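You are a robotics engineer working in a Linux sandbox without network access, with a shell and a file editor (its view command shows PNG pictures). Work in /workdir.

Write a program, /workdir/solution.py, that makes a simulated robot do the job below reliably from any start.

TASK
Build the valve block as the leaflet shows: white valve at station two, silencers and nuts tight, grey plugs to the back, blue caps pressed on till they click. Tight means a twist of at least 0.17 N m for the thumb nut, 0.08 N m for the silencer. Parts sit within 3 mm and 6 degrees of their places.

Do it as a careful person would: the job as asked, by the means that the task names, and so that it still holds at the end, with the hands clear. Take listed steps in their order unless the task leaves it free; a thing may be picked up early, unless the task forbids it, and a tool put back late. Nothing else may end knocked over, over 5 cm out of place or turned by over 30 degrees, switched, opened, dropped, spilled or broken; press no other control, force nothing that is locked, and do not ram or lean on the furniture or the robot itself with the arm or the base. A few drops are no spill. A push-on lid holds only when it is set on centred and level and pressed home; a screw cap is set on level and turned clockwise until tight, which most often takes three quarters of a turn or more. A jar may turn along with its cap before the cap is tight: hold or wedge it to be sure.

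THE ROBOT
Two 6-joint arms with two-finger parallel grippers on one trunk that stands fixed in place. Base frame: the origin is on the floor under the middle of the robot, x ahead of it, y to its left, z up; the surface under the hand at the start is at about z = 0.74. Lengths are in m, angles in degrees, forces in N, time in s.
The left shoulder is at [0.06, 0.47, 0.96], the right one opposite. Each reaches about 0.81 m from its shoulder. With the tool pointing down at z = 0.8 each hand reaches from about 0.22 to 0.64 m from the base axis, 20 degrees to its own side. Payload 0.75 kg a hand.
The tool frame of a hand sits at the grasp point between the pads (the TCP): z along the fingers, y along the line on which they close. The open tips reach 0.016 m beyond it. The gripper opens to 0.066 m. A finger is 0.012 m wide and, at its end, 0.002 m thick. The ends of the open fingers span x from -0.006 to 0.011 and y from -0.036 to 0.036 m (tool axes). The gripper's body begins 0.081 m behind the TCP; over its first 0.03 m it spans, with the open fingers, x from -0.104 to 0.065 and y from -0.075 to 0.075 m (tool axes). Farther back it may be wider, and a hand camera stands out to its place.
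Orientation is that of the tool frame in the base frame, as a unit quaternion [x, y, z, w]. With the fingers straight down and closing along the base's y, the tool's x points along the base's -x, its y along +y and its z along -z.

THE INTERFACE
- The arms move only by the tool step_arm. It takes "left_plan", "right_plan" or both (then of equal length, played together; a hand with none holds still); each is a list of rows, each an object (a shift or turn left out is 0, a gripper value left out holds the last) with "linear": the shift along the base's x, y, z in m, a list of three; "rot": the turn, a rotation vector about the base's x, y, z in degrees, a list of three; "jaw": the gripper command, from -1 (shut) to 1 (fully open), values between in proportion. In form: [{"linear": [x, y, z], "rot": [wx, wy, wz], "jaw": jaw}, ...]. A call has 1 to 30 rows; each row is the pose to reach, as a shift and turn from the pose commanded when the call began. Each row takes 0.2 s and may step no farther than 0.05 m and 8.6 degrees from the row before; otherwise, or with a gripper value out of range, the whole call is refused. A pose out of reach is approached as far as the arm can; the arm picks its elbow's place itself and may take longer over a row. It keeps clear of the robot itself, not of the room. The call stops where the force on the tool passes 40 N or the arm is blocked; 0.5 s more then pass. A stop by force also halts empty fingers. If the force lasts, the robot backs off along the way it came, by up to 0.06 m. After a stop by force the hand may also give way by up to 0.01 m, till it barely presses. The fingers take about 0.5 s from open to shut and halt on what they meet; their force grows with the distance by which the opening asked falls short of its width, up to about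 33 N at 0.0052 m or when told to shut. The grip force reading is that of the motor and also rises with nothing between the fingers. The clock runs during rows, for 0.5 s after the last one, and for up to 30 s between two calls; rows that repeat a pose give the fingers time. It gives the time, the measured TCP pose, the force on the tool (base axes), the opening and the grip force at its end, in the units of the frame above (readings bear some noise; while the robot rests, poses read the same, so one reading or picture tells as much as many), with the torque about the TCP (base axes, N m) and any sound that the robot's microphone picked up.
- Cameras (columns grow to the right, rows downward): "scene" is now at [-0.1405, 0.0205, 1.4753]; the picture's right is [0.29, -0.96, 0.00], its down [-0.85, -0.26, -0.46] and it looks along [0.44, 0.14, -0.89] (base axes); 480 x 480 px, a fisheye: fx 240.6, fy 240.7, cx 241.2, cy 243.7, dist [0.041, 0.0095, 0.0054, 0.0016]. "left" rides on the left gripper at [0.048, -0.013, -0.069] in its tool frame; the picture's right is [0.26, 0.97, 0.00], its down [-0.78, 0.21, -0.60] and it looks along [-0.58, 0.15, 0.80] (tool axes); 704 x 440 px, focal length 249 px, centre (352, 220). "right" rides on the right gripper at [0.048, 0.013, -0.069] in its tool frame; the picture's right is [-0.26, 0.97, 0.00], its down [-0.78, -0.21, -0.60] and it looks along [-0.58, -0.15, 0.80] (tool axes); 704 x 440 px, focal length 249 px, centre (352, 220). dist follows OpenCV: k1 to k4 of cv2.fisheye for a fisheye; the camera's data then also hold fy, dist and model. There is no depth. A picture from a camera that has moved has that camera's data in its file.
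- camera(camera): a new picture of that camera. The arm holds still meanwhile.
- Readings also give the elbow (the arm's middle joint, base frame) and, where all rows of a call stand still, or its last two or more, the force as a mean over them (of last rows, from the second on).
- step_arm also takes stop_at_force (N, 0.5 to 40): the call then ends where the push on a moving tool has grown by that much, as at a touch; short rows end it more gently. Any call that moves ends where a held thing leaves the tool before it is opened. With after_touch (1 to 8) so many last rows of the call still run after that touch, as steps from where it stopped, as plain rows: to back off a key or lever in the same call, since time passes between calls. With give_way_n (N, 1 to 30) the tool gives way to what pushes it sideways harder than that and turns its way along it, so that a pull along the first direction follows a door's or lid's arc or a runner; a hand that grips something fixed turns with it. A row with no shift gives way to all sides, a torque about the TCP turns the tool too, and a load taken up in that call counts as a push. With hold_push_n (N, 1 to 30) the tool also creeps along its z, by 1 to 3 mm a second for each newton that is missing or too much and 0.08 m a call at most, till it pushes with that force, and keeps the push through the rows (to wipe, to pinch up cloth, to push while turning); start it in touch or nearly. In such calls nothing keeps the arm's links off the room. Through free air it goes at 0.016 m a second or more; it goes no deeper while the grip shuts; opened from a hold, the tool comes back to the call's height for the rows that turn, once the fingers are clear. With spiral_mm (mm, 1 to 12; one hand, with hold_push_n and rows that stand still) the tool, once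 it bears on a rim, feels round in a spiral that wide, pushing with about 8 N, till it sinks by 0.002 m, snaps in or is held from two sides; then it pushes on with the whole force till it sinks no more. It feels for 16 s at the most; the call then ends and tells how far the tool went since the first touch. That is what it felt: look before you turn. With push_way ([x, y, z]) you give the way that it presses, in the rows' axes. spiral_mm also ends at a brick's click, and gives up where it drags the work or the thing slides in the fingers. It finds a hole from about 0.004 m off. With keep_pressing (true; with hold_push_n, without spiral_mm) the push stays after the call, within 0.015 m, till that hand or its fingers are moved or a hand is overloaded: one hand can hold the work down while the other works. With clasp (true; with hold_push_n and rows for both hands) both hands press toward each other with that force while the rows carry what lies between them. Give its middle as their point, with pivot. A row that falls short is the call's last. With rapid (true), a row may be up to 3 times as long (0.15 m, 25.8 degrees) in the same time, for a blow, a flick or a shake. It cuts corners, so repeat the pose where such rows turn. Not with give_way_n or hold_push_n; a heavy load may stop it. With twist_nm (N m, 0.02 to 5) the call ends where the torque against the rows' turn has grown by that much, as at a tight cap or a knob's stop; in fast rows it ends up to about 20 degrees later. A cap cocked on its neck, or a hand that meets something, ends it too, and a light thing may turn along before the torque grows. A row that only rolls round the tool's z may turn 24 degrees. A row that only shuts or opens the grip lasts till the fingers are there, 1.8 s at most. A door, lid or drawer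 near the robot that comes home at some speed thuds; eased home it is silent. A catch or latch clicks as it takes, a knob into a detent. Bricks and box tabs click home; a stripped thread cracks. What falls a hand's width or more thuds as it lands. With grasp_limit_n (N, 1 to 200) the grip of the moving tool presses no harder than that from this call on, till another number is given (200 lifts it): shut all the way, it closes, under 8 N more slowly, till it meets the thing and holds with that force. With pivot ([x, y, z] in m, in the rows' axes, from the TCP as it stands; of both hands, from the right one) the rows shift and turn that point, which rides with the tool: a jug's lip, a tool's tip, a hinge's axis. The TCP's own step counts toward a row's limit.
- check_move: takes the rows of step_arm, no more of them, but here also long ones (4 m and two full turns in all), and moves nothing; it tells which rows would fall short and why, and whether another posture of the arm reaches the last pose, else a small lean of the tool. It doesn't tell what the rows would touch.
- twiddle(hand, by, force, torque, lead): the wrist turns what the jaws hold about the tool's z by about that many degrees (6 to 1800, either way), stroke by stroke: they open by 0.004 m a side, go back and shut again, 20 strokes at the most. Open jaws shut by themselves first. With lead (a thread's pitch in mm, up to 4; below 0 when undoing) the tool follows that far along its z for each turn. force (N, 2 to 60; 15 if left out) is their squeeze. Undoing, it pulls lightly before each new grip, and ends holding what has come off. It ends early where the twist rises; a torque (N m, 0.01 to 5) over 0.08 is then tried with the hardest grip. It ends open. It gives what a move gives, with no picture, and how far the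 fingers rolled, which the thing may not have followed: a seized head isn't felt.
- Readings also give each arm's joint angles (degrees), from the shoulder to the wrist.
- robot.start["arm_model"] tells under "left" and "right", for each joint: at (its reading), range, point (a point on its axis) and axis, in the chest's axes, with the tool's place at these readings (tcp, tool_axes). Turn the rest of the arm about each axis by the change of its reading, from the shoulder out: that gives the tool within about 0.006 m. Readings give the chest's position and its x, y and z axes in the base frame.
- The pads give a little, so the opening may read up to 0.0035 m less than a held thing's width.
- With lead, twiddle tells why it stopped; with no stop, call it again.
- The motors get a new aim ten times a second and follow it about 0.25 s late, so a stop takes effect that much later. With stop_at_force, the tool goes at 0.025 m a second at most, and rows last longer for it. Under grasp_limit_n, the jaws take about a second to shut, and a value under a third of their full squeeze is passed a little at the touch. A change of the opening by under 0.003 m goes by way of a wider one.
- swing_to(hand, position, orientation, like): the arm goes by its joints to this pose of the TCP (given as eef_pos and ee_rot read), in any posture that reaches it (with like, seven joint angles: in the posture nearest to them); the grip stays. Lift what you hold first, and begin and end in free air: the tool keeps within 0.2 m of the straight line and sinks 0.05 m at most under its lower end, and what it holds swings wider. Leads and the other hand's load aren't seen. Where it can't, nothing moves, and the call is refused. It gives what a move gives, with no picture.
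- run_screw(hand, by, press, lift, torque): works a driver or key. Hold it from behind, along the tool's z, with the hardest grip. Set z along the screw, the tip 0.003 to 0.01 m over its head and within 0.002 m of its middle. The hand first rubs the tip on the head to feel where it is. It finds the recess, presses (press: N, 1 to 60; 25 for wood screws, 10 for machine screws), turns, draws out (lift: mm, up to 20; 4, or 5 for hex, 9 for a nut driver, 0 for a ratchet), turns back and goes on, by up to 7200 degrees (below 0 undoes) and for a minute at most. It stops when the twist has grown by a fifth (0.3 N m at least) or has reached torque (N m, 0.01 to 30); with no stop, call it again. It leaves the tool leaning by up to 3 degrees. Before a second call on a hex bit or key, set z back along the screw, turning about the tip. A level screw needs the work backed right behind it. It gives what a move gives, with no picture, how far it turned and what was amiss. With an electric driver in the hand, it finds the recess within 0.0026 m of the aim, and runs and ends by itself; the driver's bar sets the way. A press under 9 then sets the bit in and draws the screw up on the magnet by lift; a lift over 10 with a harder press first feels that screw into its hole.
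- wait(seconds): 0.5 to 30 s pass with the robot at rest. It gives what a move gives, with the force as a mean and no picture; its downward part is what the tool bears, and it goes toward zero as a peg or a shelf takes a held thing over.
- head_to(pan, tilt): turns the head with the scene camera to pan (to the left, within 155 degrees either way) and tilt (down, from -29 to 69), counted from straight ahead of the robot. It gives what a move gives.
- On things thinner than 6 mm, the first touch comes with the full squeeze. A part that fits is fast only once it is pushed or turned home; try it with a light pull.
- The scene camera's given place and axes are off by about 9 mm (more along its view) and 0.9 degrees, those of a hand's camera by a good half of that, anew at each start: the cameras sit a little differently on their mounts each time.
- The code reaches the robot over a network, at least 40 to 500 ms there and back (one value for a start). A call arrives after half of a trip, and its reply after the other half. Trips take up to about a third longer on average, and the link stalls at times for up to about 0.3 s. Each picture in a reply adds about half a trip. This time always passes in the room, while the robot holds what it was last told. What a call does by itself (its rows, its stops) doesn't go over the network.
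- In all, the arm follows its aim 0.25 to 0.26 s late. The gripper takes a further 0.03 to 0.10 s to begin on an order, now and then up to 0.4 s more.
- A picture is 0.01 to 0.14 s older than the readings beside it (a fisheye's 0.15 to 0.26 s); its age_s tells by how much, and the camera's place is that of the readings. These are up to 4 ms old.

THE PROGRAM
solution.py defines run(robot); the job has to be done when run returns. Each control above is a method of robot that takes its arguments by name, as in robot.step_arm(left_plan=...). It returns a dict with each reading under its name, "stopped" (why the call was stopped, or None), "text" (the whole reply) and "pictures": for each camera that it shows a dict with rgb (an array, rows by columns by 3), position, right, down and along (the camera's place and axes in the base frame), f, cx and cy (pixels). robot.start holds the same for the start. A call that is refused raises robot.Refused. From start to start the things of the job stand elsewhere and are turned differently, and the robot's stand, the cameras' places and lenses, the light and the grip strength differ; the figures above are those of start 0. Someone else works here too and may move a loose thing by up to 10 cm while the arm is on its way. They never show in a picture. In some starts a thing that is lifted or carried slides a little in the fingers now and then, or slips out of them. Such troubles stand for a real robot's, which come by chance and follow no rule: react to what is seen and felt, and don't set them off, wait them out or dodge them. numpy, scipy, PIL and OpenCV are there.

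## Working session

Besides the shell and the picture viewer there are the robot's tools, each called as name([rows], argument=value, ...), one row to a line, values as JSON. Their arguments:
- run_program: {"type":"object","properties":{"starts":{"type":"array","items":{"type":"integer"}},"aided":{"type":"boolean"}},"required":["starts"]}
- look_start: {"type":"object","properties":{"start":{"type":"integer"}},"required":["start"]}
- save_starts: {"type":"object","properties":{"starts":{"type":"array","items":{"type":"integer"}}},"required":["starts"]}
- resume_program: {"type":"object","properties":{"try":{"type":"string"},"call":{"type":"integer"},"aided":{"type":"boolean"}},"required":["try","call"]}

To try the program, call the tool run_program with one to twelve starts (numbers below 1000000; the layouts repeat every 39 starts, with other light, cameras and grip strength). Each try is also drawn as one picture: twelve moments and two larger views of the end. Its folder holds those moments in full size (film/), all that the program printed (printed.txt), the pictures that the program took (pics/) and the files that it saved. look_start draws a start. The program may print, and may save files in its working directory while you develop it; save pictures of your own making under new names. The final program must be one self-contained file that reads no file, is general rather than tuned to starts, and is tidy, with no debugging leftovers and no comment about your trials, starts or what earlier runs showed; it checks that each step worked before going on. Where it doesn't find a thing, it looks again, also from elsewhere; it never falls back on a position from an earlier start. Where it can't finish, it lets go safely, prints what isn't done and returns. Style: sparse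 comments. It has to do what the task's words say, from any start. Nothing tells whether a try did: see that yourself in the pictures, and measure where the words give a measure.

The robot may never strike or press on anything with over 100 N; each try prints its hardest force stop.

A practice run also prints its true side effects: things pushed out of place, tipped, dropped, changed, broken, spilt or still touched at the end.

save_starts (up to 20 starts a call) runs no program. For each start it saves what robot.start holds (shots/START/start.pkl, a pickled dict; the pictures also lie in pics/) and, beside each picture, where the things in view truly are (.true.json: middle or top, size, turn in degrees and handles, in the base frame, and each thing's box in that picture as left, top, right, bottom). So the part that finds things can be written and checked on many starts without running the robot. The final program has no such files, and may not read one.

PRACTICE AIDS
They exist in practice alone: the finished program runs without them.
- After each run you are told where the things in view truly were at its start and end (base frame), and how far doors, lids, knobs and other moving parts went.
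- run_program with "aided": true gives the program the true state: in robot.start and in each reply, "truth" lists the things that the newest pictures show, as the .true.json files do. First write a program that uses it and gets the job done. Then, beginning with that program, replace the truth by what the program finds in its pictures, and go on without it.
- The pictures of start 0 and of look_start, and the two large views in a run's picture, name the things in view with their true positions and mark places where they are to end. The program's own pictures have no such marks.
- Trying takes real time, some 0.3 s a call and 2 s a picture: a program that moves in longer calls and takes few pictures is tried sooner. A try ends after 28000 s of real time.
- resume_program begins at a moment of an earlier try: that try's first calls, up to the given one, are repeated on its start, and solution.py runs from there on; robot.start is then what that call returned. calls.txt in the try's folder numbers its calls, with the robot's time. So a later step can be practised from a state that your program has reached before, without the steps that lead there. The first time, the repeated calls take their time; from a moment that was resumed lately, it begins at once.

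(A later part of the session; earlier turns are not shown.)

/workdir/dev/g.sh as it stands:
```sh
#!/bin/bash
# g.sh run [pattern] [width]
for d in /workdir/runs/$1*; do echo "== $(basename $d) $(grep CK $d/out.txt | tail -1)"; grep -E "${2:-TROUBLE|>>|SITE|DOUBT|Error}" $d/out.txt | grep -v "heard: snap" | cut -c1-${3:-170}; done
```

run_program(starts=[22,24,25,26,27,29,30,32,33,34,35,36], aided=true)

```text
start 22: the simulator could not run this start; take another

start 24: the program ran to its end; ended at 3065 s after 1336 calls; force stops 1, the hardest at 51 N; side effects: none; picture: runs/041_start24/film.png
truly, at the start (base frame, m): valve manifold middle [0.488, -0.034, 0.785], turned -67.0 degrees; seal plate middle [0.528, -0.364, 0.757], turned -104.0 degrees; clamp bar middle [0.46, -0.347, 0.76], turned -104.0 degrees; solenoid valve middle [0.672, 0.249, 0.772], turned 64.0 degrees; valve coil middle [0.307, 0.156, 0.754], turned 130.0 degrees; solenoid valve middle [0.488, 0.23, 0.772], turned 0.0 degrees; valve coil middle [0.423, 0.19, 0.754], turned 24.0 degrees; solenoid valve middle [0.488, 0.312, 0.772], turned -114.0 degrees; valve coil middle [0.278, -0.017, 0.754], turned -11.0 degrees; solenoid valve middle [0.459, 0.394, 0.772], turned 114.0 degrees; valve coil middle [0.365, 0.256, 0.754], turned 76.0 degrees; coil cap middle [0.324, 0.044, 0.746], turned -4.0 degrees; coil cap middle [0.353, 0.114, 0.746], turned 85.0 degrees; coil cap middle [0.245, 0.125, 0.746], turned 1.0 degrees; coil cap middle [0.321, -0.059, 0.746], turned -120.0 degrees; thumb nut middle [0.34, 0.001, 0.747], turned -89.0 degrees
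truly, at the end (base frame, m): valve manifold middle [0.431, -0.034, 0.785], turned -77.0 degrees; seal plate middle [0.431, -0.033, 0.772], turned 103.0 degrees; clamp bar middle [0.415, -0.037, 0.813], turned 103.0 degrees; solenoid valve middle [0.445, -0.092, 0.806], turned -77.0 degrees; valve coil middle [0.462, -0.088, 0.818], turned -77.0 degrees; solenoid valve middle [0.427, -0.014, 0.806], turned -77.0 degrees; valve coil middle [0.452, -0.049, 0.818], turned -77.0 degrees; solenoid valve middle [0.418, 0.024, 0.806], turned -77.0 degrees; valve coil middle [0.444, -0.01, 0.818], turned -77.0 degrees; solenoid valve middle [0.435, -0.053, 0.806], turned -77.0 degrees; valve coil middle [0.435, 0.028, 0.818], turned -77.0 degrees; coil cap middle [0.438, -0.011, 0.838], turned -21.0 degrees; coil cap middle [0.43, 0.027, 0.838], turned 110.0 degrees; coil cap middle [0.456, -0.09, 0.838], turned -13.0 degrees; coil cap middle [0.447, -0.051, 0.838], turned -137.0 degrees; thumb nut middle [0.394, 0.058, 0.825], turned 19.0 degrees
Trouble: the cap isn't where it was.
Trouble: the arm was stopped on its way.
Trouble: the valve wasn't lifted.
Trouble: the arm was stopped on its way.
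Trouble: the valve wasn't lifted.
Trouble: the arm was stopped on its way.
Trouble: the hand met something.
Trouble: the coil wasn't lifted.
Trouble: the arm was stopped on its way.
Trouble: the cap isn't where it was.

start 25: the program ran to its end; ended at 2100 s after 1090 calls; force stops 0; side effects: none; picture: runs/041_start25/film.png
truly, at the start (base frame, m): valve manifold middle [0.521, 0.067, 0.785], turned -81.0 degrees; seal plate middle [0.567, -0.245, 0.757], turned -71.0 degrees; clamp bar middle [0.501, -0.268, 0.76], turned -71.0 degrees; solenoid valve middle [0.708, 0.341, 0.772], turned 58.0 degrees; valve coil middle [0.306, 0.444, 0.754], turned 100.0 degrees; solenoid valve middle [0.623, 0.294, 0.772], turned 116.0 degrees; valve coil middle [0.584, 0.399, 0.754], turned -101.0 degrees; solenoid valve middle [0.523, 0.338, 0.772], turned 37.0 degrees; valve coil middle [0.311, 0.378, 0.754], turned 92.0 degrees; solenoid valve middle [0.516, 0.5, 0.772], turned 45.0 degrees; valve coil middle [0.416, 0.334, 0.754], turned 45.0 degrees; coil cap middle [0.394, 0.256, 0.746], turned -69.0 degrees; coil cap middle [0.363, 0.137, 0.746], turned -165.0 degrees; coil cap middle [0.375, 0.182, 0.746], turned -13.0 degrees; thumb nut middle [0.419, -0.037, 0.747], turned 175.0 degrees; silencer middle [0.303, -0.075, 0.766], turned 70.0 degrees
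truly, at the end (base frame, m): valve manifold middle [0.399, 0.061, 0.785], turned -90.0 degrees; seal plate middle [0.399, 0.061, 0.772], turned -90.0 degrees; clamp bar middle [0.382, 0.061, 0.813], turned -90.0 degrees; solenoid valve middle [0.399, 0.001, 0.806], turned -90.0 degrees; valve coil middle [0.306, 0.444, 0.754], turned 100.0 degrees; solenoid valve middle [0.399, 0.081, 0.806], turned -89.0 degrees; valve coil middle [0.584, 0.399, 0.754], turned -101.0 degrees; solenoid valve middle [0.398, 0.121, 0.806], turned -90.0 degrees; valve coil middle [0.311, 0.378, 0.754], turned 92.0 degrees; solenoid valve middle [0.399, 0.041, 0.806], turned -90.0 degrees; valve coil middle [0.416, 0.334, 0.754], turned 45.0 degrees; coil cap middle [0.394, 0.256, 0.746], turned -69.0 degrees; coil cap middle [0.296, 0.068, 0.746], turned -13.0 degrees; thumb nut middle [0.405, -0.241, 0.747], turned 145.0 degrees; silencer middle [0.406, 0.195, 0.782], turned -101.0 degrees; thumb nut middle [0.382, 0.159, 0.83], turned 172.0 degrees
Trouble: the bar doesn't go on.
Trouble: the bar doesn't go on.
Trouble: the arm was stopped on its way.
Trouble: the nut wasn't lifted.
Trouble: the nut wasn't lifted.
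Trouble: the nut wasn't lifted.
Trouble: the nut wasn't lifted.
Trouble: the nut wasn't lifted.
Trouble: the nut wasn't lifted.
Trouble: the nut wasn't lifted.
Trouble: the nut wasn't lifted.

start 26: the simulator could not run this start; take another

start 27: the program ran to its end; ended at 2095 s after 1046 calls; force stops 1, the hardest at 40 N; side effects: none; picture: runs/041_start27/film.png
truly, at the start (base frame, m): valve manifold middle [0.488, 0.022, 0.785], turned -90.0 degrees; seal plate middle [0.584, -0.298, 0.757], turned -73.0 degrees; clamp bar middle [0.517, -0.319, 0.76], turned -73.0 degrees; solenoid valve middle [0.525, 0.351, 0.772], turned -5.0 degrees; valve coil middle [0.404, 0.119, 0.754], turned 155.0 degrees; solenoid valve middle [0.456, 0.231, 0.772], turned 8.0 degrees; valve coil middle [0.591, 0.014, 0.754], turned 97.0 degrees; solenoid valve middle [0.669, 0.308, 0.772], turned -50.0 degrees; valve coil middle [0.556, 0.231, 0.754], turned 104.0 degrees; solenoid valve middle [0.396, 0.43, 0.772], turned -142.0 degrees; valve coil middle [0.376, 0.216, 0.754], turned 5.0 degrees; coil cap middle [0.396, 0.282, 0.746], turned 60.0 degrees; coil cap middle [0.345, 0.039, 0.746], turned -39.0 degrees; coil cap middle [0.371, -0.011, 0.746], turned 177.0 degrees; coil cap middle [0.306, -0.03, 0.746], turned 84.0 degrees; thumb nut middle [0.307, -0.089, 0.747], turned 66.0 degrees
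truly, at the end (base frame, m): valve manifold middle [0.417, 0.015, 0.785], turned -92.0 degrees; seal plate middle [0.418, 0.015, 0.772], turned -92.0 degrees; clamp bar middle [0.402, 0.015, 0.813], turned -92.0 degrees; solenoid valve middle [0.417, -0.006, 0.806], turned -92.0 degrees; valve coil middle [0.437, 0.073, 0.818], turned -91.0 degrees; solenoid valve middle [0.418, 0.034, 0.806], turned -92.0 degrees; solenoid valve middle [0.415, -0.046, 0.806], turned -92.0 degrees; valve coil middle [0.435, -0.007, 0.818], turned -92.0 degrees; solenoid valve middle [0.419, 0.074, 0.806], turned -92.0 degrees; valve coil middle [0.436, 0.033, 0.818], turned -92.0 degrees; coil cap middle [0.345, 0.039, 0.746], turned -39.0 degrees; coil cap middle [0.312, 0.009, 0.746], turned 177.0 degrees; coil cap middle [0.306, -0.03, 0.746], turned 84.0 degrees; thumb nut middle [0.405, 0.113, 0.825], turned -177.0 degrees; silencer middle [0.421, -0.12, 0.782], turned -130.0 degrees; silencer middle [0.43, 0.148, 0.782], turned -75.0 degrees
Trouble: the coil isn't where it was.
e()
    ~~~~~~~~~~~~^^
  File "solution.py", line 1699, in advance
    or self.next_move(things, seat, spare_grips=rough_grips(kind)))
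       ~~~~~~~~~~~~~~^^^^^^^^^^^^^^^^^^^^^^^^^^^^^^^^^^^^^^^^^^^^^
  File "solution.py", line 1913, in <lambda>
    g = getattr(cls, name); setattr(cls, name, lambda *a, **k: f(lambda: g(*a, **k), *a, **k))
                                                               ~^^^^^^^^^^^^^^^^^^^^^^^^^^^^^
TypeError: _() got an unexpected keyword argument 'spare_grips'

start 29: the program ran to its end; ended at 2452 s after 1292 calls; force stops 0; side effects: none; picture: runs/041_start29/film.png
truly, at the start (base frame, m): valve manifold middle [0.535, -0.084, 0.785], turned 80.0 degrees; seal plate middle [0.581, -0.38, 0.757], turned -77.0 degrees; clamp bar middle [0.513, -0.396, 0.76], turned -77.0 degrees; solenoid valve middle [0.49, 0.217, 0.772], turned 61.0 degrees; valve coil middle [0.35, 0.144, 0.754], turned -114.0 degrees; solenoid valve middle [0.612, 0.131, 0.772], turned -159.0 degrees; valve coil middle [0.458, 0.157, 0.754], turned -160.0 degrees; solenoid valve middle [0.625, 0.365, 0.772], turned 58.0 degrees; valve coil middle [0.295, 0.35, 0.754], turned -156.0 degrees; solenoid valve middle [0.51, 0.365, 0.772], turned -82.0 degrees; valve coil middle [0.623, 0.197, 0.754], turned -50.0 degrees; coil cap middle [0.355, 0.078, 0.746], turned 102.0 degrees; coil cap middle [0.367, -0.011, 0.746], turned -80.0 degrees; coil cap middle [0.4, -0.089, 0.746], turned 93.0 degrees; coil cap middle [0.333, -0.084, 0.746], turned -111.0 degrees; thumb nut middle [0.394, -0.154, 0.747], turned 124.0 degrees
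truly, at the end (base frame, m): valve manifold middle [0.404, -0.053, 0.785], turned 93.0 degrees; seal plate middle [0.404, -0.053, 0.772], turned 93.0 degrees; clamp bar middle [0.42, -0.051, 0.813], turned 93.0 degrees; solenoid valve middle [0.403, -0.033, 0.806], turned 93.0 degrees; valve coil middle [0.389, -0.114, 0.818], turned 94.0 degrees; solenoid valve middle [0.405, -0.072, 0.806], turned 93.0 degrees; valve coil middle [0.388, -0.073, 0.818], turned 93.0 degrees; solenoid valve middle [0.401, 0.007, 0.806], turned 93.0 degrees; valve coil middle [0.386, -0.034, 0.818], turned 94.0 degrees; solenoid valve middle [0.406, -0.112, 0.806], turned 93.0 degrees; valve coil middle [0.384, 0.006, 0.818], turned 92.0 degrees; coil cap middle [0.389, 0.006, 0.838], turned 103.0 degrees; coil cap middle [0.393, -0.073, 0.838], turned -80.0 degrees; coil cap middle [0.394, -0.113, 0.838], turned 65.0 degrees; coil cap middle [0.391, -0.033, 0.838], turned -46.0 degrees; thumb nut middle [0.415, 0.046, 0.825], turned -109.0 degrees

start 30: the program ran to its end; ended at 1868 s after 982 calls; force stops 0; side effects: none; picture: runs/041_start30/film.png
truly, at the start (base frame, m): valve manifold middle [0.485, 0.02, 0.785], turned -90.0 degrees; seal plate middle [0.564, -0.326, 0.757], turned -96.0 degrees; clamp bar middle [0.494, -0.319, 0.76], turned -96.0 degrees; solenoid valve middle [0.461, 0.309, 0.772], turned 62.0 degrees; valve coil middle [0.326, 0.376, 0.754], turned -18.0 degrees; solenoid valve middle [0.519, 0.242, 0.772], turned 114.0 degrees; valve coil middle [0.284, 0.146, 0.754], turned 72.0 degrees; solenoid valve middle [0.428, 0.371, 0.772], turned -87.0 degrees; valve coil middle [0.588, 0.099, 0.754], turned -170.0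 degrees; solenoid valve middle [0.653, 0.388, 0.772], turned 59.0 degrees; valve coil middle [0.361, 0.238, 0.754], turned -49.0 degrees; coil cap middle [0.312, 0.042, 0.746], turned -1.0 degrees; coil cap middle [0.355, 0.1, 0.746], turned -12.0 degrees; coil cap middle [0.366, -0.02, 0.746], turned 139.0 degrees; coil cap middle [0.367, 0.018, 0.746], turned -8.0 degrees; thumb nut middle [0.302, -0.051, 0.747], turned -171.0 degrees
truly, at the end (base frame, m): valve manifold middle [0.418, 0.027, 0.785], turned -87.0 degrees; seal plate middle [0.418, 0.027, 0.772], turned 93.0 degrees; clamp bar middle [0.402, 0.027, 0.813], turned -87.0 degrees; solenoid valve middle [0.419, 0.007, 0.806], turned -87.0 degrees; valve coil middle [0.435, 0.048, 0.818], turned -87.0 degrees; solenoid valve middle [0.417, 0.046, 0.806], turned -87.0 degrees; valve coil middle [0.437, 0.008, 0.818], turned -88.0 degrees; solenoid valve middle [0.415, 0.086, 0.806], turned -87.0 degrees; valve coil middle [0.439, -0.032, 0.818], turned -87.0 degrees; solenoid valve middle [0.421, -0.033, 0.806], turned -87.0 degrees; valve coil middle [0.433, 0.087, 0.818], turned -87.0 degrees; coil cap middle [0.427, 0.087, 0.838], turned 2.0 degrees; coil cap middle [0.433, -0.033, 0.838], turned -10.0 degrees; coil cap middle [0.431, 0.008, 0.838], turned 141.0 degrees; coil cap middle [0.429, 0.047, 0.838], turned -5.0 degrees; thumb nut middle [0.397, 0.124, 0.825], turned -23.0 degrees

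start 32: the program ran to its end; ended at 2017 s after 1060 calls; force stops 0; side effects: none; picture: runs/041_start32/film.png
truly, at the start (base frame, m): valve manifold middle [0.444, 0.053, 0.785], turned -88.0 degrees; seal plate middle [0.519, -0.268, 0.757], turned -75.0 degrees; clamp bar middle [0.451, -0.286, 0.76], turned -75.0 degrees; solenoid valve middle [0.456, 0.265, 0.772], turned 164.0 degrees; valve coil middle [0.563, 0.13, 0.754], turned -88.0 degrees; solenoid valve middle [0.565, 0.3, 0.772], turned 176.0 degrees; valve coil middle [0.332, 0.099, 0.754], turned 63.0 degrees; solenoid valve middle [0.584, 0.396, 0.772], turned 26.0 degrees; valve coil middle [0.388, 0.278, 0.754], turned -147.0 degrees; solenoid valve middle [0.44, 0.345, 0.772], turned -160.0 degrees; valve coil middle [0.384, 0.423, 0.754], turned -165.0 degrees; coil cap middle [0.33, 0.319, 0.746], turned 172.0 degrees; coil cap middle [0.324, 0.276, 0.746], turned -14.0 degrees; coil cap middle [0.332, 0.168, 0.746], turned -48.0 degrees; coil cap middle [0.303, 0.046, 0.746], turned 31.0 degrees; silencer middle [0.307, -0.126, 0.766], turned 95.0 degrees
truly, at the end (base frame, m): valve manifold middle [0.426, 0.05, 0.785], turned -89.0 degrees; seal plate middle [0.426, 0.05, 0.772], turned -89.0 degrees; clamp bar middle [0.411, 0.049, 0.813], turned -89.0 degrees; solenoid valve middle [0.427, 0.03, 0.806], turned -89.0 degrees; valve coil middle [0.445, -0.01, 0.818], turned -89.0 degrees; solenoid valve middle [0.426, 0.07, 0.806], turned -89.0 degrees; valve coil middle [0.444, 0.071, 0.818], turned -88.0 degrees; solenoid valve middle [0.428, -0.01, 0.806], turned -89.0 degrees; valve coil middle [0.443, 0.11, 0.818], turned -89.0 degrees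; solenoid valve middle [0.425, 0.11, 0.806], turned -89.0 degrees; valve coil middle [0.445, 0.03, 0.818], turned -89.0 degrees; coil cap middle [0.44, -0.01, 0.838], turned 53.0 degrees; coil cap middle [0.439, 0.03, 0.838], turned 18.0 degrees; coil cap middle [0.438, 0.07, 0.838], turned -47.0 degrees; coil cap middle [0.437, 0.11, 0.838], turned 63.0 degrees; thumb nut middle [0.408, 0.148, 0.825], turned -97.0 degrees

start 33: the program ran to its end; ended at 2310 s after 1188 calls; force stops 0; side effects: none; picture: runs/041_start33/film.png
truly, at the start (base frame, m): valve manifold middle [0.485, 0.07, 0.785], turned -90.0 degrees; seal plate middle [0.556, -0.26, 0.757], turned -88.0 degrees; clamp bar middle [0.486, -0.263, 0.76], turned -88.0 degrees; solenoid valve middle [0.666, 0.263, 0.772], turned 130.0 degrees; valve coil middle [0.443, 0.362, 0.754], turned -89.0 degrees; solenoid valve middle [0.586, 0.171, 0.772], turned -107.0 degrees; valve coil middle [0.346, 0.192, 0.754], turned 150.0 degrees; solenoid valve middle [0.566, 0.331, 0.772], turned 169.0 degrees; valve coil middle [0.297, 0.323, 0.754], turned 113.0 degrees; solenoid valve middle [0.694, 0.408, 0.772], turned -149.0 degrees; valve coil middle [0.577, 0.248, 0.754], turned -76.0 degrees; coil cap middle [0.361, 0.279, 0.746], turned -39.0 degrees; coil cap middle [0.395, 0.107, 0.746], turned 104.0 degrees; coil cap middle [0.335, 0.031, 0.746], turned -15.0 degrees; thumb nut middle [0.385, -0.036, 0.747], turned 76.0 degrees; silencer middle [0.328, -0.153, 0.759], turned -120.0 degrees
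truly, at the end (base frame, m): valve manifold middle [0.419, 0.057, 0.785], turned -92.0 degrees; seal plate middle [0.42, 0.057, 0.772], turned -92.0 degrees; clamp bar middle [0.403, 0.058, 0.813], turned -92.0 degrees; solenoid valve middle [0.417, -0.003, 0.806], turned -92.0 degrees; valve coil middle [0.439, 0.115, 0.818], turned -92.0 degrees; solenoid valve middle [0.42, 0.076, 0.806], turned -92.0 degrees; valve coil middle [0.435, -0.004, 0.818], turned -95.0 degrees; solenoid valve middle [0.421, 0.116, 0.806], turned -92.0 degrees; valve coil middle [0.438, 0.076, 0.818], turned -92.0 degrees; solenoid valve middle [0.419, 0.036, 0.806], turned -92.0 degrees; valve coil middle [0.437, 0.036, 0.818], turned -92.0 degrees; coil cap middle [0.433, 0.116, 0.838], turned -46.0 degrees; coil cap middle [0.432, 0.076, 0.838], turned 132.0 degrees; coil cap middle [0.429, -0.004, 0.838], turned 12.0 degrees; thumb nut middle [0.4, -0.041, 0.825], turned -58.0 degrees; silencer middle [0.423, -0.077, 0.782], turned 29.0 degrees
Trouble: the arm was stopped on its way.
Trouble: the coil wasn't lifted.
Trouble: the arm was stopped on its way.

start 34: the program ran to its end; ended at 1840 s after 694 calls; force stops 0; side effects: none; picture: runs/041_start34/film.png
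truly, at the start (base frame, m): valve manifold middle [0.566, -0.089, 0.785], turned -94.0 degrees; seal plate middle [0.596, -0.373, 0.757], turned -78.0 degrees; clamp bar middle [0.528, -0.388, 0.76], turned -78.0 degrees; solenoid valve middle [0.516, 0.134, 0.772], turned 86.0 degrees; valve coil middle [0.352, 0.398, 0.754], turned -152.0 degrees; solenoid valve middle [0.624, 0.144, 0.772], turned -130.0 degrees; valve coil middle [0.52, 0.177, 0.754], turned -96.0 degrees; solenoid valve middle [0.498, 0.241, 0.772], turned -69.0 degrees; valve coil middle [0.696, 0.26, 0.754], turned 131.0 degrees; solenoid valve middle [0.571, 0.286, 0.772], turned 1.0 degrees; valve coil middle [0.314, 0.083, 0.754], turned -67.0 degrees; coil cap middle [0.453, -0.024, 0.746], turned 84.0 degrees; coil cap middle [0.443, 0.035, 0.746], turned -84.0 degrees; coil cap middle [0.379, -0.12, 0.746], turned 11.0 degrees; coil cap middle [0.337, -0.012, 0.746], turned 155.0 degrees; thumb nut middle [0.455, -0.238, 0.747], turned 92.0 degrees
truly, at the end (base frame, m): valve manifold middle [0.438, -0.061, 0.785], turned -91.0 degrees; seal plate middle [0.438, -0.061, 0.772], turned 90.0 degrees; clamp bar middle [0.528, -0.388, 0.76], turned -78.0 degrees; solenoid valve middle [0.323, 0.172, 0.772], turned 1.0 degrees; valve coil middle [0.352, 0.398, 0.754], turned -152.0 degrees; solenoid valve middle [0.438, -0.041, 0.806], turned -91.0 degrees; valve coil middle [0.52, 0.177, 0.754], turned -96.0 degrees; solenoid valve middle [0.438, -0.081, 0.806], turned -91.0 degrees; valve coil middle [0.696, 0.26, 0.754], turned 131.0 degrees; solenoid valve middle [0.439, -0.001, 0.806], turned -90.0 degrees; valve coil middle [0.314, 0.083, 0.754], turned -67.0 degrees;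 coil cap middle [0.321, -0.077, 0.746], turned 85.0 degrees; coil cap middle [0.313, 0.021, 0.746], turned -84.0 degrees; coil cap middle [0.335, -0.264, 0.746], turned -19.0 degrees; coil cap middle [0.337, -0.012, 0.746], turned 155.0 degrees; thumb nut middle [0.322, -0.146, 0.747], turned 123.0 degrees
Trouble: the valve isn't where it was.
Trouble: the valve isn't where it was.
Trouble: the valve isn't where it was.
Trouble: the valve isn't where it was.
Trouble: the valve isn't where it was.
Trouble: the valve isn't where it was.
Trouble: the valve isn't where it was.
Trouble: the valve isn't where it was.
Trouble: the valve isn't where it was.

start 35: the program ran to its end; ended at 2273 s after 1093 calls; force stops 0; side effects: none; picture: runs/041_start35/film.png
truly, at the start (base frame, m): valve manifold middle [0.502, -0.2, 0.785], turned -93.0 degrees; seal plate middle [0.577, -0.481, 0.757], turned -82.0 degrees; clamp bar middle [0.508, -0.49, 0.76], turned -82.0 degrees; solenoid valve middle [0.533, 0.011, 0.772], turned 130.0 degrees; valve coil middle [0.325, 0.159, 0.754], turned -61.0 degrees; solenoid valve middle [0.61, 0.052, 0.772], turned -61.0 degrees; valve coil middle [0.33, 0.054, 0.754], turned -26.0 degrees; solenoid valve middle [0.544, 0.112, 0.772], turned -19.0 degrees; valve coil middle [0.37, 0.254, 0.754], turned -106.0 degrees; solenoid valve middle [0.555, 0.241, 0.772], turned -137.0 degrees; valve coil middle [0.429, 0.023, 0.754], turned 172.0 degrees; coil cap middle [0.357, -0.027, 0.746], turned 113.0 degrees; coil cap middle [0.36, -0.151, 0.746], turned -138.0 degrees; coil cap middle [0.393, -0.083, 0.746], turned 107.0 degrees; thumb nut middle [0.296, -0.167, 0.747], turned 25.0 degrees; silencer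 middle [0.295, -0.254, 0.759], turned 96.0 degrees
truly, at the end (base frame, m): valve manifold middle [0.417, -0.21, 0.785], turned -92.0 degrees; seal plate middle [0.417, -0.21, 0.772], turned 88.0 degrees; clamp bar middle [0.401, -0.21, 0.813], turned 88.0 degrees; solenoid valve middle [0.415, -0.27, 0.806], turned -92.0 degrees; valve coil middle [0.432, -0.27, 0.818], turned -92.0 degrees; solenoid valve middle [0.418, -0.19, 0.806], turned -92.0 degrees; valve coil middle [0.437, -0.151, 0.818], turned -92.0 degrees; solenoid valve middle [0.416, -0.23, 0.806], turned -92.0 degrees; valve coil middle [0.434, -0.23, 0.818], turned -92.0 degrees; solenoid valve middle [0.419, -0.15, 0.806], turned -92.0 degrees; valve coil middle [0.436, -0.191, 0.818], turned -92.0 degrees; coil cap middle [0.428, -0.23, 0.838], turned 3.0 degrees; coil cap middle [0.431, -0.15, 0.838], turned 110.0 degrees; coil cap middle [0.427, -0.27, 0.838], turned -110.0 degrees; coil cap middle [0.43, -0.19, 0.838], turned 75.0 degrees; thumb nut middle [0.404, -0.112, 0.825], turned 91.0 degrees

start 36: the simulator could not run this start; take another
```

```bash
cd /workdir/dev; ls ../runs | grep 041; ./g.sh 041 'TROUBLE|>>|DOUBT|Error|TIGHT F|bad hold|found' 190
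```

```text
041_start22
041_start24
041_start25
041_start26
041_start27
041_start29
041_start30
041_start32
041_start33
041_start34
041_start35
041_start36
== 041_start22 
== 041_start24 #1325 CK end 3020 cpu 338
#42   found rest 0.55 [ 513. -356.  741.   76.    0.]
#42   found bar 0.51 [ 456. -337.  754.   76.    0.]
#42   found holder 0.51 [ 359. -275.  740.   90.    0.]
#42   found coil 0.53 [320. 161. 739. 129.   0.]
#118 TROUBLE the cap isn't where it was
#125   found cap 0.8 [395. 151. 740.  -0.   0.]
#200    >> step_arm ['stopped in row 8 (left hand): the held thing left the tool']
#200 TROUBLE the arm was stopped on its way
#213   found silencer 0.65 [282.  26. 750. -88.  92.]
#557 TROUBLE the valve wasn't lifted
#558    >> step_arm ['stopped in row 1 (right hand): the held thing left the tool']
#558 TROUBLE the arm was stopped on its way
#566   found valve 0.75 [269.  61. 740.  29.   0.]
#638 TROUBLE the valve wasn't lifted
#639    >> step_arm ['stopped in row 1 (right hand): the held thing left the tool']
#639 TROUBLE the arm was stopped on its way
#648   found valve 0.66 [ 268. -102.  740.  -10.    0.]
#850    >> step_arm ['stopped in row 2 (left hand): the force on the tool passed its limit at 51 N (the readings are from after the stop)']
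#850 TROUBLE the hand met something
#1116 TROUBLE the coil wasn't lifted
#1117    >> step_arm ['stopped in row 1 (right hand): the held thing left the tool']
#1117 TROUBLE the arm was stopped on its way
#1127   found coil 0.68 [290.   1. 751. -19.  90.]
#1290 TROUBLE the cap isn't where it was
#1295   found cap 0.82 [250. 124. 740.   0.   0.]
#1333 DOUBTFUL []
== 041_start25 #895 CK  1724 cpu 206
#42   found rest 0.56 [ 536. -252.  741.  109.    0.]
#42   found valve 0.57 [697. 345. 740.  60.   0.]
#42   found holder 0.51 [287. -96. 740.  69.   0.]
#709 TROUBLE the bar doesn't go on
#821 TROUBLE the bar doesn't go on
#928    >> step_arm ['stopped in row 1 (left hand): the held thing left the tool']
#928 TROUBLE the arm was stopped on its way
#935   found nut 0.67 [376. 162. 820.   0.   1.]
#957    >> step_arm ['stopped in row 5 (left hand): the held thing left the tool']
#957 TROUBLE the nut wasn't lifted
#964   found nut 0.69 [376. 163. 820.   0.   1.]
#978    >> step_arm ['stopped in row 5 (left hand): the held thing left the tool']
#978 TROUBLE the nut wasn't lifted
#985   found nut 0.72 [376. 163. 819.   0.   1.]
#995    >> step_arm ['stopped in row 5 (left hand): the held thing left the tool']
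#995 TROUBLE the nut wasn't lifted
#1002   found nut 0.71 [376. 163. 820.   0.   1.]
#1013    >> step_arm ['stopped in row 5 (left hand): the held thing left the tool']
#1013 TROUBLE the nut wasn't lifted
#1020   found nut 0.72 [376. 163. 820.   0.   1.]
#1036    >> step_arm ['stopped in row 5 (left hand): the held thing left the tool']
#1036 TROUBLE the nut wasn't lifted
#1043   found nut 0.75 [376. 163. 820.   0.   1.]
#1053    >> step_arm ['stopped in row 5 (left hand): the held thing left the tool']
#1053 TROUBLE the nut wasn't lifted
#1060   found nut 0.71 [376. 163. 820.   0.   1.]
#1071    >> step_arm ['stopped in row 5 (left hand): the held thing left the tool']
#1071 TROUBLE the nut wasn't lifted
#1078   found nut 0.71 [376. 163. 820.   0.   1.]
#1088    >> step_arm ['stopped in row 5 (left hand): the held thing left the tool']
#1088 TROUBLE the nut wasn't lifted
#1088 TROUBLE too many attempts have failed
== 041_start26 
#41   found rest 0.57 [ 535. -456.  740.   95.    0.]
== 041_start27 #1046 CK  2094 cpu 290
#42   found rest 0.5 [ 573. -298.  742.  108.    0.]
#42   found valve 0.54 [ 399.  433.  739. -141.    0.]
#42   found valve 0.52 [670. 313. 740. -50.   0.]
#42   found silencer 0.59 [ 307. -328.  740.    0.    0.]
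#42   found silencer 0.51 [ 324. -221.  749. -106.   92.]
#42   found holder 0.52 [ 351. -234.  740.   72.    0.]
#70 TROUBLE the coil isn't where it was
#79   found coil 0.66 [359. 174. 740. 128.   0.]
#315    >> step_arm ['stopped in row 1 (right hand): the force on the tool passed its limit at 40 N (the readings are from after the stop)']
TypeError: _() got an unexpected keyword argument 'spare_grips'
== 041_start29 #1285 CK end 2429 cpu 270
#42   found rest 0.53 [ 564. -388.  740.  103.    0.]
#42   found valve 0.55 [501. 214. 740.  61.   0.]
#42   found valve 0.5 [636. 363. 739.  59.   0.]
#42   found valve 0.46 [522. 363. 740. -84.   0.]
#42   found white valve 0.58 [ 619.  127.  739. -158.    0.]
#42   found holder 0.56 [ 408. -328.  739.   90.    0.]
#1289 DOUBTFUL []
== 041_start30 #972 CK end 1831 cpu 236
#42   found rest 0.52 [ 539. -330.  740.   84.    0.]
#42   found valve 0.55 [661. 378. 740.  54.   0.]
#978 DOUBTFUL []
== 041_start32 #1052 CK end 1992 cpu 248
#42   found rest 0.58 [ 496. -272.  741.  105.    0.]
#42   found valve 0.57 [451. 263. 741. 165.   0.]
#42   found holder 0.48 [ 309. -151.  739.   95.    0.]
#947    >> step_arm ['heard: pop']
#1056 DOUBTFUL []
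== 041_start33 #1178 CK end 2272 cpu 320
#42   found rest 0.52 [ 534. -263.  740.   92.    0.]
#76    >> step_arm ['stopped in row 12 (left hand): the held thing left the tool']
#76 TROUBLE the arm was stopped on its way
#85   found coil 0.54 [ 390.  264.  753. -135.   90.]
#159 TROUBLE the silencer doesn't sit right in the fingers
#905 TROUBLE the coil wasn't lifted
#906    >> step_arm ['stopped in row 1 (left hand): the held thing left the tool']
#906 TROUBLE the arm was stopped on its way
#913   found coil 0.71 [ 564.  257.  750. -147.   90.]
#1184 DOUBTFUL []
== 041_start34 #560 CK  1274 cpu 190
#42   found rest 0.55 [ 568. -383.  740.  102.    0.]
#42   found valve 0.54 [498. 236. 740. -70.   0.]
#42   found white valve 0.6 [ 624.  138.  739. -130.    0.]
#591 TROUBLE the valve isn't where it was
#599   found valve 0.66 [323. 170. 739.   0.   0.]
#604 TROUBLE the valve isn't where it was
#611   found valve 0.66 [323. 170. 739.   0.   0.]
#616 TROUBLE the valve isn't where it was
#623   found valve 0.66 [323. 170. 739.   0.   0.]
#628 TROUBLE the valve isn't where it was
#635   found valve 0.68 [323. 170. 739.   0.   0.]
#640 TROUBLE the valve isn't where it was
#647   found valve 0.67 [323. 170. 739.   0.   0.]
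#652 TROUBLE the valve isn't where it was
#659   found valve 0.68 [323. 170. 739.   0.   0.]
#664 TROUBLE the valve isn't where it was
#671   found valve 0.61 [323. 170. 739.   1.   0.]
#676 TROUBLE the valve isn't where it was
#685   found valve 0.64 [322. 169. 740.  -0.   0.]
#690 TROUBLE the valve isn't where it was
#690 TROUBLE too many attempts have failed
== 041_start35 #1082 CK end 2231 cpu 250
#42   found rest 0.48 [ 550. -486.  740.   97.    0.]
#42   found valve 0.6 [ 557.  237.  740. -138.    0.]
#42   found valve 0.53 [533.   7. 740. 132.   0.]
#42   found valve 0.53 [547. 108. 739. -22.   0.]
#42   found white valve 0.55 [609.  48. 740. -60.   0.]
#42   found holder 0.56 [ 398. -428.  740.   90.    0.]
#42   found nut 0.53 [ 292. -172.  739.   -0.    0.]
#1089 DOUBTFUL []
== 041_start36 
```

```bash
cd /workdir/runs; free -m; cat /sys/fs/cgroup/memory.max /sys/fs/cgroup/memory.peak /sys/fs/cgroup/memory.events 2>/dev/null; df -h /workdir | tail -1; for s in 22 26 36; do ls -la --time-style=full-iso 041_start$s | cut -c24-; ls 041_start$s/pics | tail -1; done; for d in 041*; do echo $d $(stat -c %y $d/out.txt | cut -c12-19) $(ls -tr $d/ck/* 2>/dev/null| head -1 | xargs stat -c %y | cut -c12-19); done
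```

```text
               total        used        free      shared  buff/cache   available
Mem:            3984         367        3523          13         327        3617
Swap:              0           0           0
/dev/vda        252G  3.5G   78G   5% /

nt  4096 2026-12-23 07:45:21.916777123 +0000 .
nt  4096 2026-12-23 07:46:35.564773815 +0000 ..
nt  4096 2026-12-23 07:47:34.616771163 +0000 .link
nt    90 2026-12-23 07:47:05.748772460 +0000 out.txt
nt  4096 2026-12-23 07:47:34.615171889 +0000 pics
nt     0 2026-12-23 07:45:21.032341251 +0000 printed.txt
nt 99768 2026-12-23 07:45:20.516787817 +0000 solution.py
055_right.png

nt  4096 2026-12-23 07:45:20.492777187 +0000 .
nt  4096 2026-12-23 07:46:35.564773815 +0000 ..
nt  4096 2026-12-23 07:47:28.674200898 +0000 .link
nt   143 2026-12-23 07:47:39.104770962 +0000 out.txt
nt  4096 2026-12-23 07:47:28.673192043 +0000 pics
nt     0 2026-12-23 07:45:20.005319251 +0000 printed.txt
nt 99768 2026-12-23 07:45:19.504777231 +0000 solution.py
054_right.png

nt  4096 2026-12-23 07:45:21.560777139 +0000 .
nt  4096 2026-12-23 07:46:35.564773815 +0000 ..
nt  4096 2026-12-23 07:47:35.268771134 +0000 .link
nt    90 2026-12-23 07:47:07.312772389 +0000 out.txt
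nt  4096 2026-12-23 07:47:35.253866414 +0000 pics
nt     0 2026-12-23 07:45:20.746923405 +0000 printed.txt
nt 99768 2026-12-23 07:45:20.198084960 +0000 solution.py
055_right.png
041_start22 07:47:05
041_start24 08:58:42 08:06:39
041_start25 08:41:56 08:04:39
041_start26 07:47:39
041_start27 08:46:20 08:06:06
041_start29 08:52:02 08:05:53
041_start30 08:41:03 08:06:08
041_start32 08:46:45 08:05:53
041_start33 08:50:43 08:06:30
041_start34 08:34:34 08:05:29
041_start35 08:49:11 08:03:33
041_start36 07:47:07stat: missing operand
Try 'stat --help' for more information.
stat: missing operand
Try 'stat --help' for more information.
stat: missing operand
Try 'stat --help' for more information.
```

```bash
cd /workdir; cat src/e_vision.py src/f_find.py
```

```text
# ---------------------------------------------------------------- hand cameras

FOCAL, CENTRE, FRAME = 249.0, np.array([351.5, 219.5]), np.array([704, 440])
EDGE_NOISE = 1.8
Fit = collections.namedtuple("Fit", "T quality seen information")


def camera_pose(data):
    u, _, v = np.linalg.svd(np.array([data["right"], data["down"], data["along"]]).T)
    T = pose(np.array(data["position"]) * 1000)
    T[:3, :3] = u @ v
    return T


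def project(P):
    return FOCAL * P[..., :2] / np.maximum(P[..., 2:], 1) + CENTRE


def sample(image, uv):
    flat = np.clip(uv, -9e3, 9e3).reshape(len(uv), -1, 2).astype(np.float32)
    return cv2.remap(image, flat, None, cv2.INTER_LINEAR, borderMode=cv2.BORDER_REPLICATE).reshape(*uv.shape[:-1], -1)


def tones(rgb, on_table):
    """Each pixel's blueness, greenness and brightness on a log scale, counted from the mat's."""
    r, g, b = np.log(cv2.GaussianBlur(rgb.astype(np.float32), (0, 0), 0.8) + 6).transpose(2, 0, 1)
    image = np.dstack([b - r, g - (r + b) / 2, (r + g + b) / 3])
    seen = sample(image, on_table)
    seen = seen[(seen[:, 0] > 0.05) & (seen[:, 0] < 0.8) & (abs(seen[:, 1]) < 0.15) & (seen[:, 2] > 4)]
    if len(seen) < 20:
        return image - np.float32([0.38, 0, 4.7])
    return image - np.median(seen[seen[:, 0] > np.percentile(seen[:, 0], 85) - 0.12], axis=0)


@functools.lru_cache(None)
def fingers(width):
    s = Shape()
    for side in (-1, 1):
        def inner(x, z):
            return np.array([x, side * (width / 2 + 0.102 * (16 - z)), z])

        def outer(x, z):
            return np.array([x, side * (width / 2 + 2.42 + 0.433 * (16 - z)), z])

        face = np.array([0.0, -side, 0.0])
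        s.line(inner(6.7, 16), inner(-1, 16), face, -UP, 0, 2)
        s.line(inner(-2.67, 14), inner(-22.32, -40), face, -UP).line(outer(8.09, 14), outer(15.03, -20), face, -UP)
        s.line(inner(-0.3, -7.17), inner(-17.25, -53.68), face, face, 0, 0.5)
        s.line(inner(2.53, -5.9), inner(9.67, -41.69), face, face, 0, 0.5)
        s.solid([f(x, z) for f in (inner, outer) for x, z in ((7.7, 16), (-2, 16), (19, -39), (-22, -39))])
        knuckle = ((19, -38), (24, -43), (26, -50), (24, -57), (-22, -39), (-30, -60), (21, -81), (-30, -81))
        s.solid([[x, side * (width / 2 + y), z] for y in (5.6, 28) for x, z in knuckle])
    return s


class Picture:
    """A hand camera's picture, with the camera's pose and a mask over the fingers."""

    def __init__(self, rgb, camera, arm=None, q=None):
        self.rgb, self.camera, self.arm, self.q = rgb, camera, arm, q
        self.image = cv2.GaussianBlur(np.sqrt(rgb.astype(np.float32) + 8) * 16, (0, 0), 0.7)
        self.mask = np.full(rgb.shape[:2], 255, np.uint8)
        self.mask[4:-4, 4:-4] = 0

    def renewed(self):
        """Takes the camera's pose from what is now known of the arm."""
        self.camera = self.arm.camera(self.q)
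        return self

    def pixels(self, points):
        return project(apply(inv(self.camera), points))

    def silhouette(self, shape, T, grow=0):
        mask = np.zeros_like(self.mask)
        for corners in shape.corners:
            P = apply(inv(self.camera) @ T, corners)
            if P[:, 2].max() > 5:
                cv2.fillConvexPoly(mask, cv2.convexHull(project(P).round().astype(np.int32)), 255)
        return cv2.dilate(mask, np.ones((2 * grow + 1,) * 2, np.uint8))

    def cover(self, shape, T):
        self.mask |= self.silhouette(shape, T, 3)

    def free(self, uv):
        return sample(self.mask, uv)[..., 0] == 0

    def colours(self):
        """For each colour, how well each pixel matches it."""
        uv = lattice(range(8, FRAME[0], 16), range(8, FRAME[1], 16))
        channels = cv2.split(tones(self.rgb, uv[self.free(uv)]))
        offs = ([np.maximum(low - c, c - high) / soft for c, low, high, soft in zip(channels, ends[::2], ends[1::2], (0.06, 0.04, 0.2))]
                for ends in COLOURS.values())
        return [np.clip(1 - np.max(off, axis=0), 0, 1) for off in offs]

    def grain(self):
        """The strength of the edge at each pixel, times the cosine and sine of twice its direction."""
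        soft = cv2.GaussianBlur(self.image, (0, 0), 1.5)
        x, y = cv2.Sobel(soft, -1, 1, 0), cv2.Sobel(soft, -1, 0, 1)
        c, s = (x * x - y * y).sum(2), (2 * x * y).sum(2)
        size = np.hypot(c, s) + 1
        return np.dstack([c, s]) * (np.minimum(np.sqrt(size) / 55, 1) / size)[..., None]

    def showing(self, colour):
        return np.uint8(255 * (self.colours[list(COLOURS).index(colour)] > 0.9)) & ~self.mask

    def unhidden(self, rows, T, others):
        eye = self.camera[:3, 3]
        for other in others:
            points = apply(T, rows[:, :3])
            if (norm(np.cross(unit(points - eye), other.middle() - eye), axis=1) < other.shape.radius).any():
                rows = rows[~other.shape.hides(apply(inv(other.T), eye), apply(inv(other.T), points))]
        return rows

    def outline(self, shape, T, others=(), most=9999):
        return self.unhidden(shape.outline(apply(inv(T), self.camera[:3, 3]), most), T, others)

    def likeness(self, shape, T, others=(), shifts=np.zeros(3), most=200):
        """How much of the shape has its own colours; what is out of sight counts against it."""
        whole = shape.face(apply(inv(T), self.camera[:3, 3]), most)
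        skin, match, area = self.unhidden(whole, T, others), 0, 1e-6
        for colour in np.unique(skin[:, 7]).astype(int):
            rows = skin[skin[:, 7] == colour]
            uv = project(apply(inv(self.camera) @ T, rows[:, :3]) + (shifts @ self.camera[:3, :3])[..., None, :])
            free = self.free(uv)
            match, area = match + sample(self.colours[colour], uv)[..., 0] * free @ rows[:, 6], area + free @ rows[:, 6]
        return match / (0.5 * area + 0.5 * whole[:, 6].sum())

    def rays(self, T, edges):
        """Edge points in the camera's frame, their pixels, and their directions along and across."""
        T = inv(self.camera) @ T
        P = apply(T, edges[:, :3])
        uv = project(P)
        along = unit(project(P + 0.1 * edges[:, 3:6] @ T[:3, :3].T) - uv)
        return P, uv, along, along[:, ::-1] * [-1, 1]

    def nearest_edges(self, uv, along, across, polarity, radius):
        """The offset and the contrast of the best edge across each point."""
        s = np.arange(-radius - 2, radius + 2.01, 0.5)
        strip = s[:, None, None] * across[:, None, None] + np.array([[-1.0], [0], [1]]) * along[:, None, None]
        profile = sample(self.image, uv[:, None, None] + strip).mean(2)
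        step = profile[:, 2:] - profile[:, :-2]
        size = np.where(step.sum(2) * polarity[:, None] < 0, 0, norm(step, axis=2) / 1.73)
        peak = (size[:, 1:-1] >= size[:, :-2]) & (size[:, 1:-1] > size[:, 2:])
        k = (peak * np.sqrt(size[:, 1:-1]) * np.exp(-0.5 * (s[2:-2] / (0.8 * radius)) ** 2)).argmax(1)
        i = np.arange(len(k))
        a, b, c = size[i, k], size[i, k + 1], size[i, k + 2]
        return s[k + 2] + 0.25 * (a - c) / np.minimum(a - 2 * b + c, -1e-6) * peak[i, k], b * peak[i, k]

    def fit(self, shape, T, cov, radii=(6, 4, 3, 2, 2), others=(), start=None):
        """Moves the shape till its edges lie on those of the picture; T and cov are the prior."""
        prior, stiffness = T, np.linalg.inv(cov)
        T = T if start is None else start
        for n, radius in enumerate(radii):
            if n % 2 == 0:
                edges = self.outline(shape, T, others)
                edges = edges[self.free(self.rays(T, edges)[1])] if len(edges) else edges
            if len(edges) < 10:
                return Fit(prior, 0.0, 0.0, np.zeros((6, 6)))
            P, uv, along, across = self.rays(T, edges)
            offset, contrast = self.nearest_edges(uv, along, across, edges[:, 12], radius)
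            weight = np.clip((contrast - 1.5) / 5, 0, 1) * edges[:, 13]
            g = (np.c_[across * FOCAL, -((uv - CENTRE) * across).sum(1)] / P[:, 2:]) @ (inv(self.camera) @ T)[:3, :3]
            J = np.c_[g, np.radians(np.cross(edges[:, :3], g))]
            x, pull = np.zeros(6), stiffness @ twist_of(inv(prior) @ T)
            for scale in (0.6, 0.6, 0.3, 0.3, 0.3):
                w = weight / (1 + ((offset - J @ x) / (radius * scale)) ** 2) ** 2 / EDGE_NOISE ** 2
                x = np.linalg.solve(J.T * w @ J + stiffness, J.T @ (w * offset) - pull)
            T = T @ pose(x[:3], x[3:])
        seen = edges[:, 13].sum()
        return Fit(T, (weight * (abs(offset - J @ x) < 0.8)).sum() / (seen + 3), seen, J.T * w @ J)

    def search(self, shape, T, span, step, yaws, others=(), keep=4):
        """The poses on a level grid round T that match the picture's edges and colours best."""
        line = step * np.arange(-round(span / step), round(span / step) + 1)
        grid, found = lattice(line, line, [0]), []
        for yaw in yaws:
            turned = yawed(apply(T, shape.middle), yaw) @ T
            edges = self.outline(shape, turned, others, 50 + 1.5 * shape.radius)
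            if len(edges):
                P, _, _, across = self.rays(turned, edges)
                uv = project(P + (grid @ self.camera[:3, :3])[:, None])
                (x, y), grain, free = across.T, sample(self.grain, uv), self.free(uv)
                support = np.maximum(grain[..., 0] * (x * x - y * y) + grain[..., 1] * 2 * x * y, 0)
                score = support * free @ edges[:, 13] / (free @ edges[:, 13] + 0.1 * edges[:, 13].sum())
                score *= 0.05 + self.likeness(shape, turned, others, grid, 40) ** 2
                found.append((score.max(), pose(grid[score.argmax()]) @ turned))
        return [T for _, T in sorted(found, key=lambda f: -f[0])[:keep]]


def find_mount(rgb, given, width):
    """The camera's true pose on the tool, from where the open fingers show."""
    picture, shape = Picture(rgb, given), fingers(round(width))
    P, _, _, across = picture.rays(np.eye(4), shape.edges[shape.edges[:, 13] >= 1])
    line = np.arange(-12, 12.1, 1.5)
    grid = np.array(list(itertools.product(line, line, np.arange(-20, 20.1, 2))), np.float32)
    uv = project(P + grid[:, None])
    grey = cv2.GaussianBlur(np.minimum(picture.image.mean(2), 170), (0, 0), 2)
    score = np.minimum(abs(sample(grey, uv + 3 * across) - sample(grey, uv - 3 * across)), 25).mean((1, 2))
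    start = pose(given[:3, :3] @ grid[score.argmax()])
    return tr(x=0.27) @ inv(picture.fit(shape, start, spread(5, 5, 5, 0.5, 0.5, 0.5)).T) @ given


# ---------------------------------------------------------------- finding things

SCORE = operator.attrgetter("score")
LYING = spread(3, 3, 2, 0.5, 0.5, 8)
# The rest is also sought under the seal and the bar on the rest, at these heights.
ALONGSIDE = {("rest", "seal"): 0, ("bar", "rest"): 15}


def scene_pixels(data, points):
    P = apply(inv(camera_pose(data)), points)
    r = np.hypot(P[..., :1], P[..., 1:2]) + 1e-9
    t = np.arctan2(r, P[..., 2:])
    bent = t * np.polyval([*data["dist"][::-1], 1], t * t)
    return P[..., :2] * bent / r * [data["f"], data["fy"]] + [data["cx"], data["cy"]]


def find_in_scene(data):
    """The rough poses of the manifold and the leaflet, each with a score."""
    image = tones(data["rgb"], scene_pixels(data, lattice(range(300, 700, 15), range(-400, 400, 15), [TABLE])))
    mat = np.float32((abs(image[..., 0]) < 0.17) & (abs(image[..., 2]) < 0.6))
    pale = np.float32(image[..., 0] < -0.17) * np.clip((image[..., 2] + 0.6) / 0.4, 0, 1)

    def best_place(*patches):
        places = lattice(range(300, 1000, 20), range(-300, 301, 25), range(-130, -49, 8))
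        for _ in range(3):
            scores = np.zeros(len(places))
            for yaw in np.unique(places[:, 2]):
                chosen = places[:, 2] == yaw
                for points, shows in patches:
                    P = apply(tr(z=TABLE) @ rz(yaw), points) + places[chosen, None] * [1, 1, 0]
                    scores[chosen] += sample(shows, scene_pixels(data, P)).mean((1, 2)) / len(patches)
            best = places[np.argsort(-scores)[:1 if len(places) > 5000 else 12]].mean(0)
            places = best + lattice(range(-16, 17, 4), range(-20, 21, 4), range(-5, 6))
        return tr(*best[:2], TABLE) @ rz(best[2]), scores.max()

    along = np.linspace(-1, 1, 15)
    block = np.vstack([lattice(150 * along, [-44], [5]), lattice(143 * along, [-20, 0, 24], [DECK])])
    around = np.vstack([lattice(150 * along, [-62, 78], [0]), lattice([-172, 172], 45 * along, [0])])
    sheet = np.vstack([lattice(202 * along, [0.36 * z - 96], [z]) for z in (8, 20, 120, 250)])
    before = np.vstack([lattice(200 * along, [-108], [0]), lattice([-224, 224], 30 * along - 70, [0])])
    return best_place((block, pale), (around, mat)), best_place((sheet, pale * (image[..., 2] > 0.2)), (before, mat))


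def place_leaflet(pictures, T):
    """Moves the leaflet till the mat shows just outside its foot and its sides, and not inside them."""
    options = np.array([T @ tr(x, y) @ rz(a) for x, y, a in lattice(range(-28, 29, 4), range(-27, 28, 3), range(-5, 6))])

    def mat(out):
        sides = [(side * (210 + out), 0.36 * z - 97, z) for side in (-1, 1) for z in range(5, 100, 10)]
        P = apply(options, np.vstack([lattice(range(-200, 201, 20), [-97 - out], [0]), sides]))
        return sum(sample(picture.showing("mat"), picture.pixels(P)).mean((1, 2)) for picture in pictures)

    return options[np.argmax(mat(3) - mat(-3) + mat(8) - mat(-8))]


def blobs(picture, colour, known):
    """The middle and the size of each patch of that colour on the table."""
    mat = cv2.morphologyEx(picture.showing("mat"), cv2.MORPH_OPEN, np.ones((11, 11), np.uint8))
    if not mat.any():
        return []
    patches = picture.showing(colour) & cv2.fillConvexPoly(mat, cv2.convexHull(cv2.findNonZero(mat)), 255)
    for thing in known:
        patches &= ~picture.silhouette(thing.shape, thing.T, 1)
    _, _, stats, centres = cv2.connectedComponentsWithStats(cv2.morphologyEx(patches, cv2.MORPH_OPEN, np.ones((3, 3), np.uint8)))
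    return zip(centres[1:], stats[1:, cv2.CC_STAT_AREA])


def rated(picture, kind, fit, others):
    """A sighting, scored by its edges, its colours and how it stands out from its surroundings."""
    shape = SHAPES[kind]
    ring = picture.silhouette(shape, fit.T, 5) & ~picture.silhouette(shape, fit.T, 2)
    for other in others:
        if norm(other.middle() - fit.T[:3, 3]) < other.shape.radius + shape.radius:
            ring &= ~picture.silhouette(other.shape, other.T)
    alike = np.count_nonzero(ring & picture.showing(KINDS[kind].colour)) / (1 + np.count_nonzero(ring))
    score = fit.quality * picture.likeness(shape, fit.T, others) * (1 - 0.7 * alike)
    score *= min(1, 1.25 - norm((fit.T - picture.camera)[:3, 3]) / 1200)
    # A nut or cap that lies upside down shows all the edges of an upright one, and more.
    tilt = tilt_of(fit.T)
    return Thing(kind, fit.T, score * (1 if tilt < 45 else 1.15 if tilt > 135 and kind in ("nut", "cap") else 0.88))


def doubt(shape, T, cov):
    """A covariance about the shape's middle and the base's axes, in the shape's frame."""
    return about(inv(T) @ pose(apply(T, shape.middle)), cov)


def best_match(picture, kind, starts, cov, others, radii=(4, 3, 2, 2)):
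    """The best sighting that comes of fitting from each of the starts."""
    shape = SHAPES[kind]
    fits = [picture.fit(shape, T, doubt(shape, T, cov), radii, others) for T in starts]
    return max((rated(picture, kind, fit, others) for fit in fits), key=SCORE, default=Thing(kind, np.eye(4)))


def sightings(picture, kind, known):
    """Things of that kind in the picture, however they lie."""
    shape, eye = SHAPES[kind], picture.camera[:3, 3]
    for thing in known:
        if (kind, thing.kind) in ALONGSIDE and norm(thing.middle() - eye) < 400:
            T = tr(*thing.T[:2, 3], TABLE + ALONGSIDE[kind, thing.kind]) @ rz(yaw_of(thing.T))
            starts = [picture.search(shape, T @ tr(y=y), 12, 2, (-3, 0, 3), known, 1) for y in range(-48, 49, 24)]
            yield best_match(picture, kind, sum(starts, []), LYING, known)
    for centre, area in blobs(picture, KINDS[kind].colour, known):
        ray = picture.camera[:3, :3] @ np.r_[(centre - CENTRE) / FOCAL, 1]
        best = Thing(kind, np.eye(4))
        for rest, level in itertools.product(KINDS[kind].rests, KINDS[kind].levels):
            depth = (TABLE + level + apply(rest, shape.middle)[2] - eye[2]) / ray[2]
            T = tr(*(eye + depth * ray)[:2], TABLE + level) @ rest
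            if (best.score < 0.75 or rest[2, 2] < -0.9) and 0 < depth * norm(ray) < 480 and 0.2 < area / (1 + picture.silhouette(shape, T).sum() / 255) < 2.5:
                span, yaws = 3 + shape.radius / 4, headings(kind, rest, min(18, 500 / shape.radius))
                starts = picture.search(shape, T, span, max(span / 6, depth / 120), yaws, known, 4)
                best = max(best, best_match(picture, kind, starts, LYING, known), key=SCORE)
        if best.score > 0:
            yield best


def strays(picture, kind, known, point):
    """Things of that kind that have fallen onto a broad thing near the point."""
    shape = SHAPES[kind]
    solids = [apply(thing.T, corners) for thing in known for corners in thing.shape.corners if thing.kind != "leaflet"]
    levels = {round(P[:, 2].max()) for P in solids if np.ptp(P[:, :2], axis=0).max() > 65 and gap(P, point) < 30 + shape.radius / 2}
    for rest, level in itertools.product(KINDS[kind].rests, levels):
        yaws = headings(kind, rest, min(18, 500 / shape.radius))
        starts = picture.search(shape, tr(*point[:2], level) @ rest, 50, 2.5, yaws, known, 3)
        best = best_match(picture, kind, starts, spread(3, 3, 2, 3, 3, 8), known)
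        if not any(thing.shape.holds(apply(inv(thing.T) @ best.T, shape.edges[:, :3])) for thing in known):
            yield best


def gap(corners, point):
    """How far a point is outside the corners' hull, seen from above."""
    return -cv2.pointPolygonTest(cv2.convexHull(np.float32(corners[:, :2])), tuple(map(float, point[:2])), True)
```

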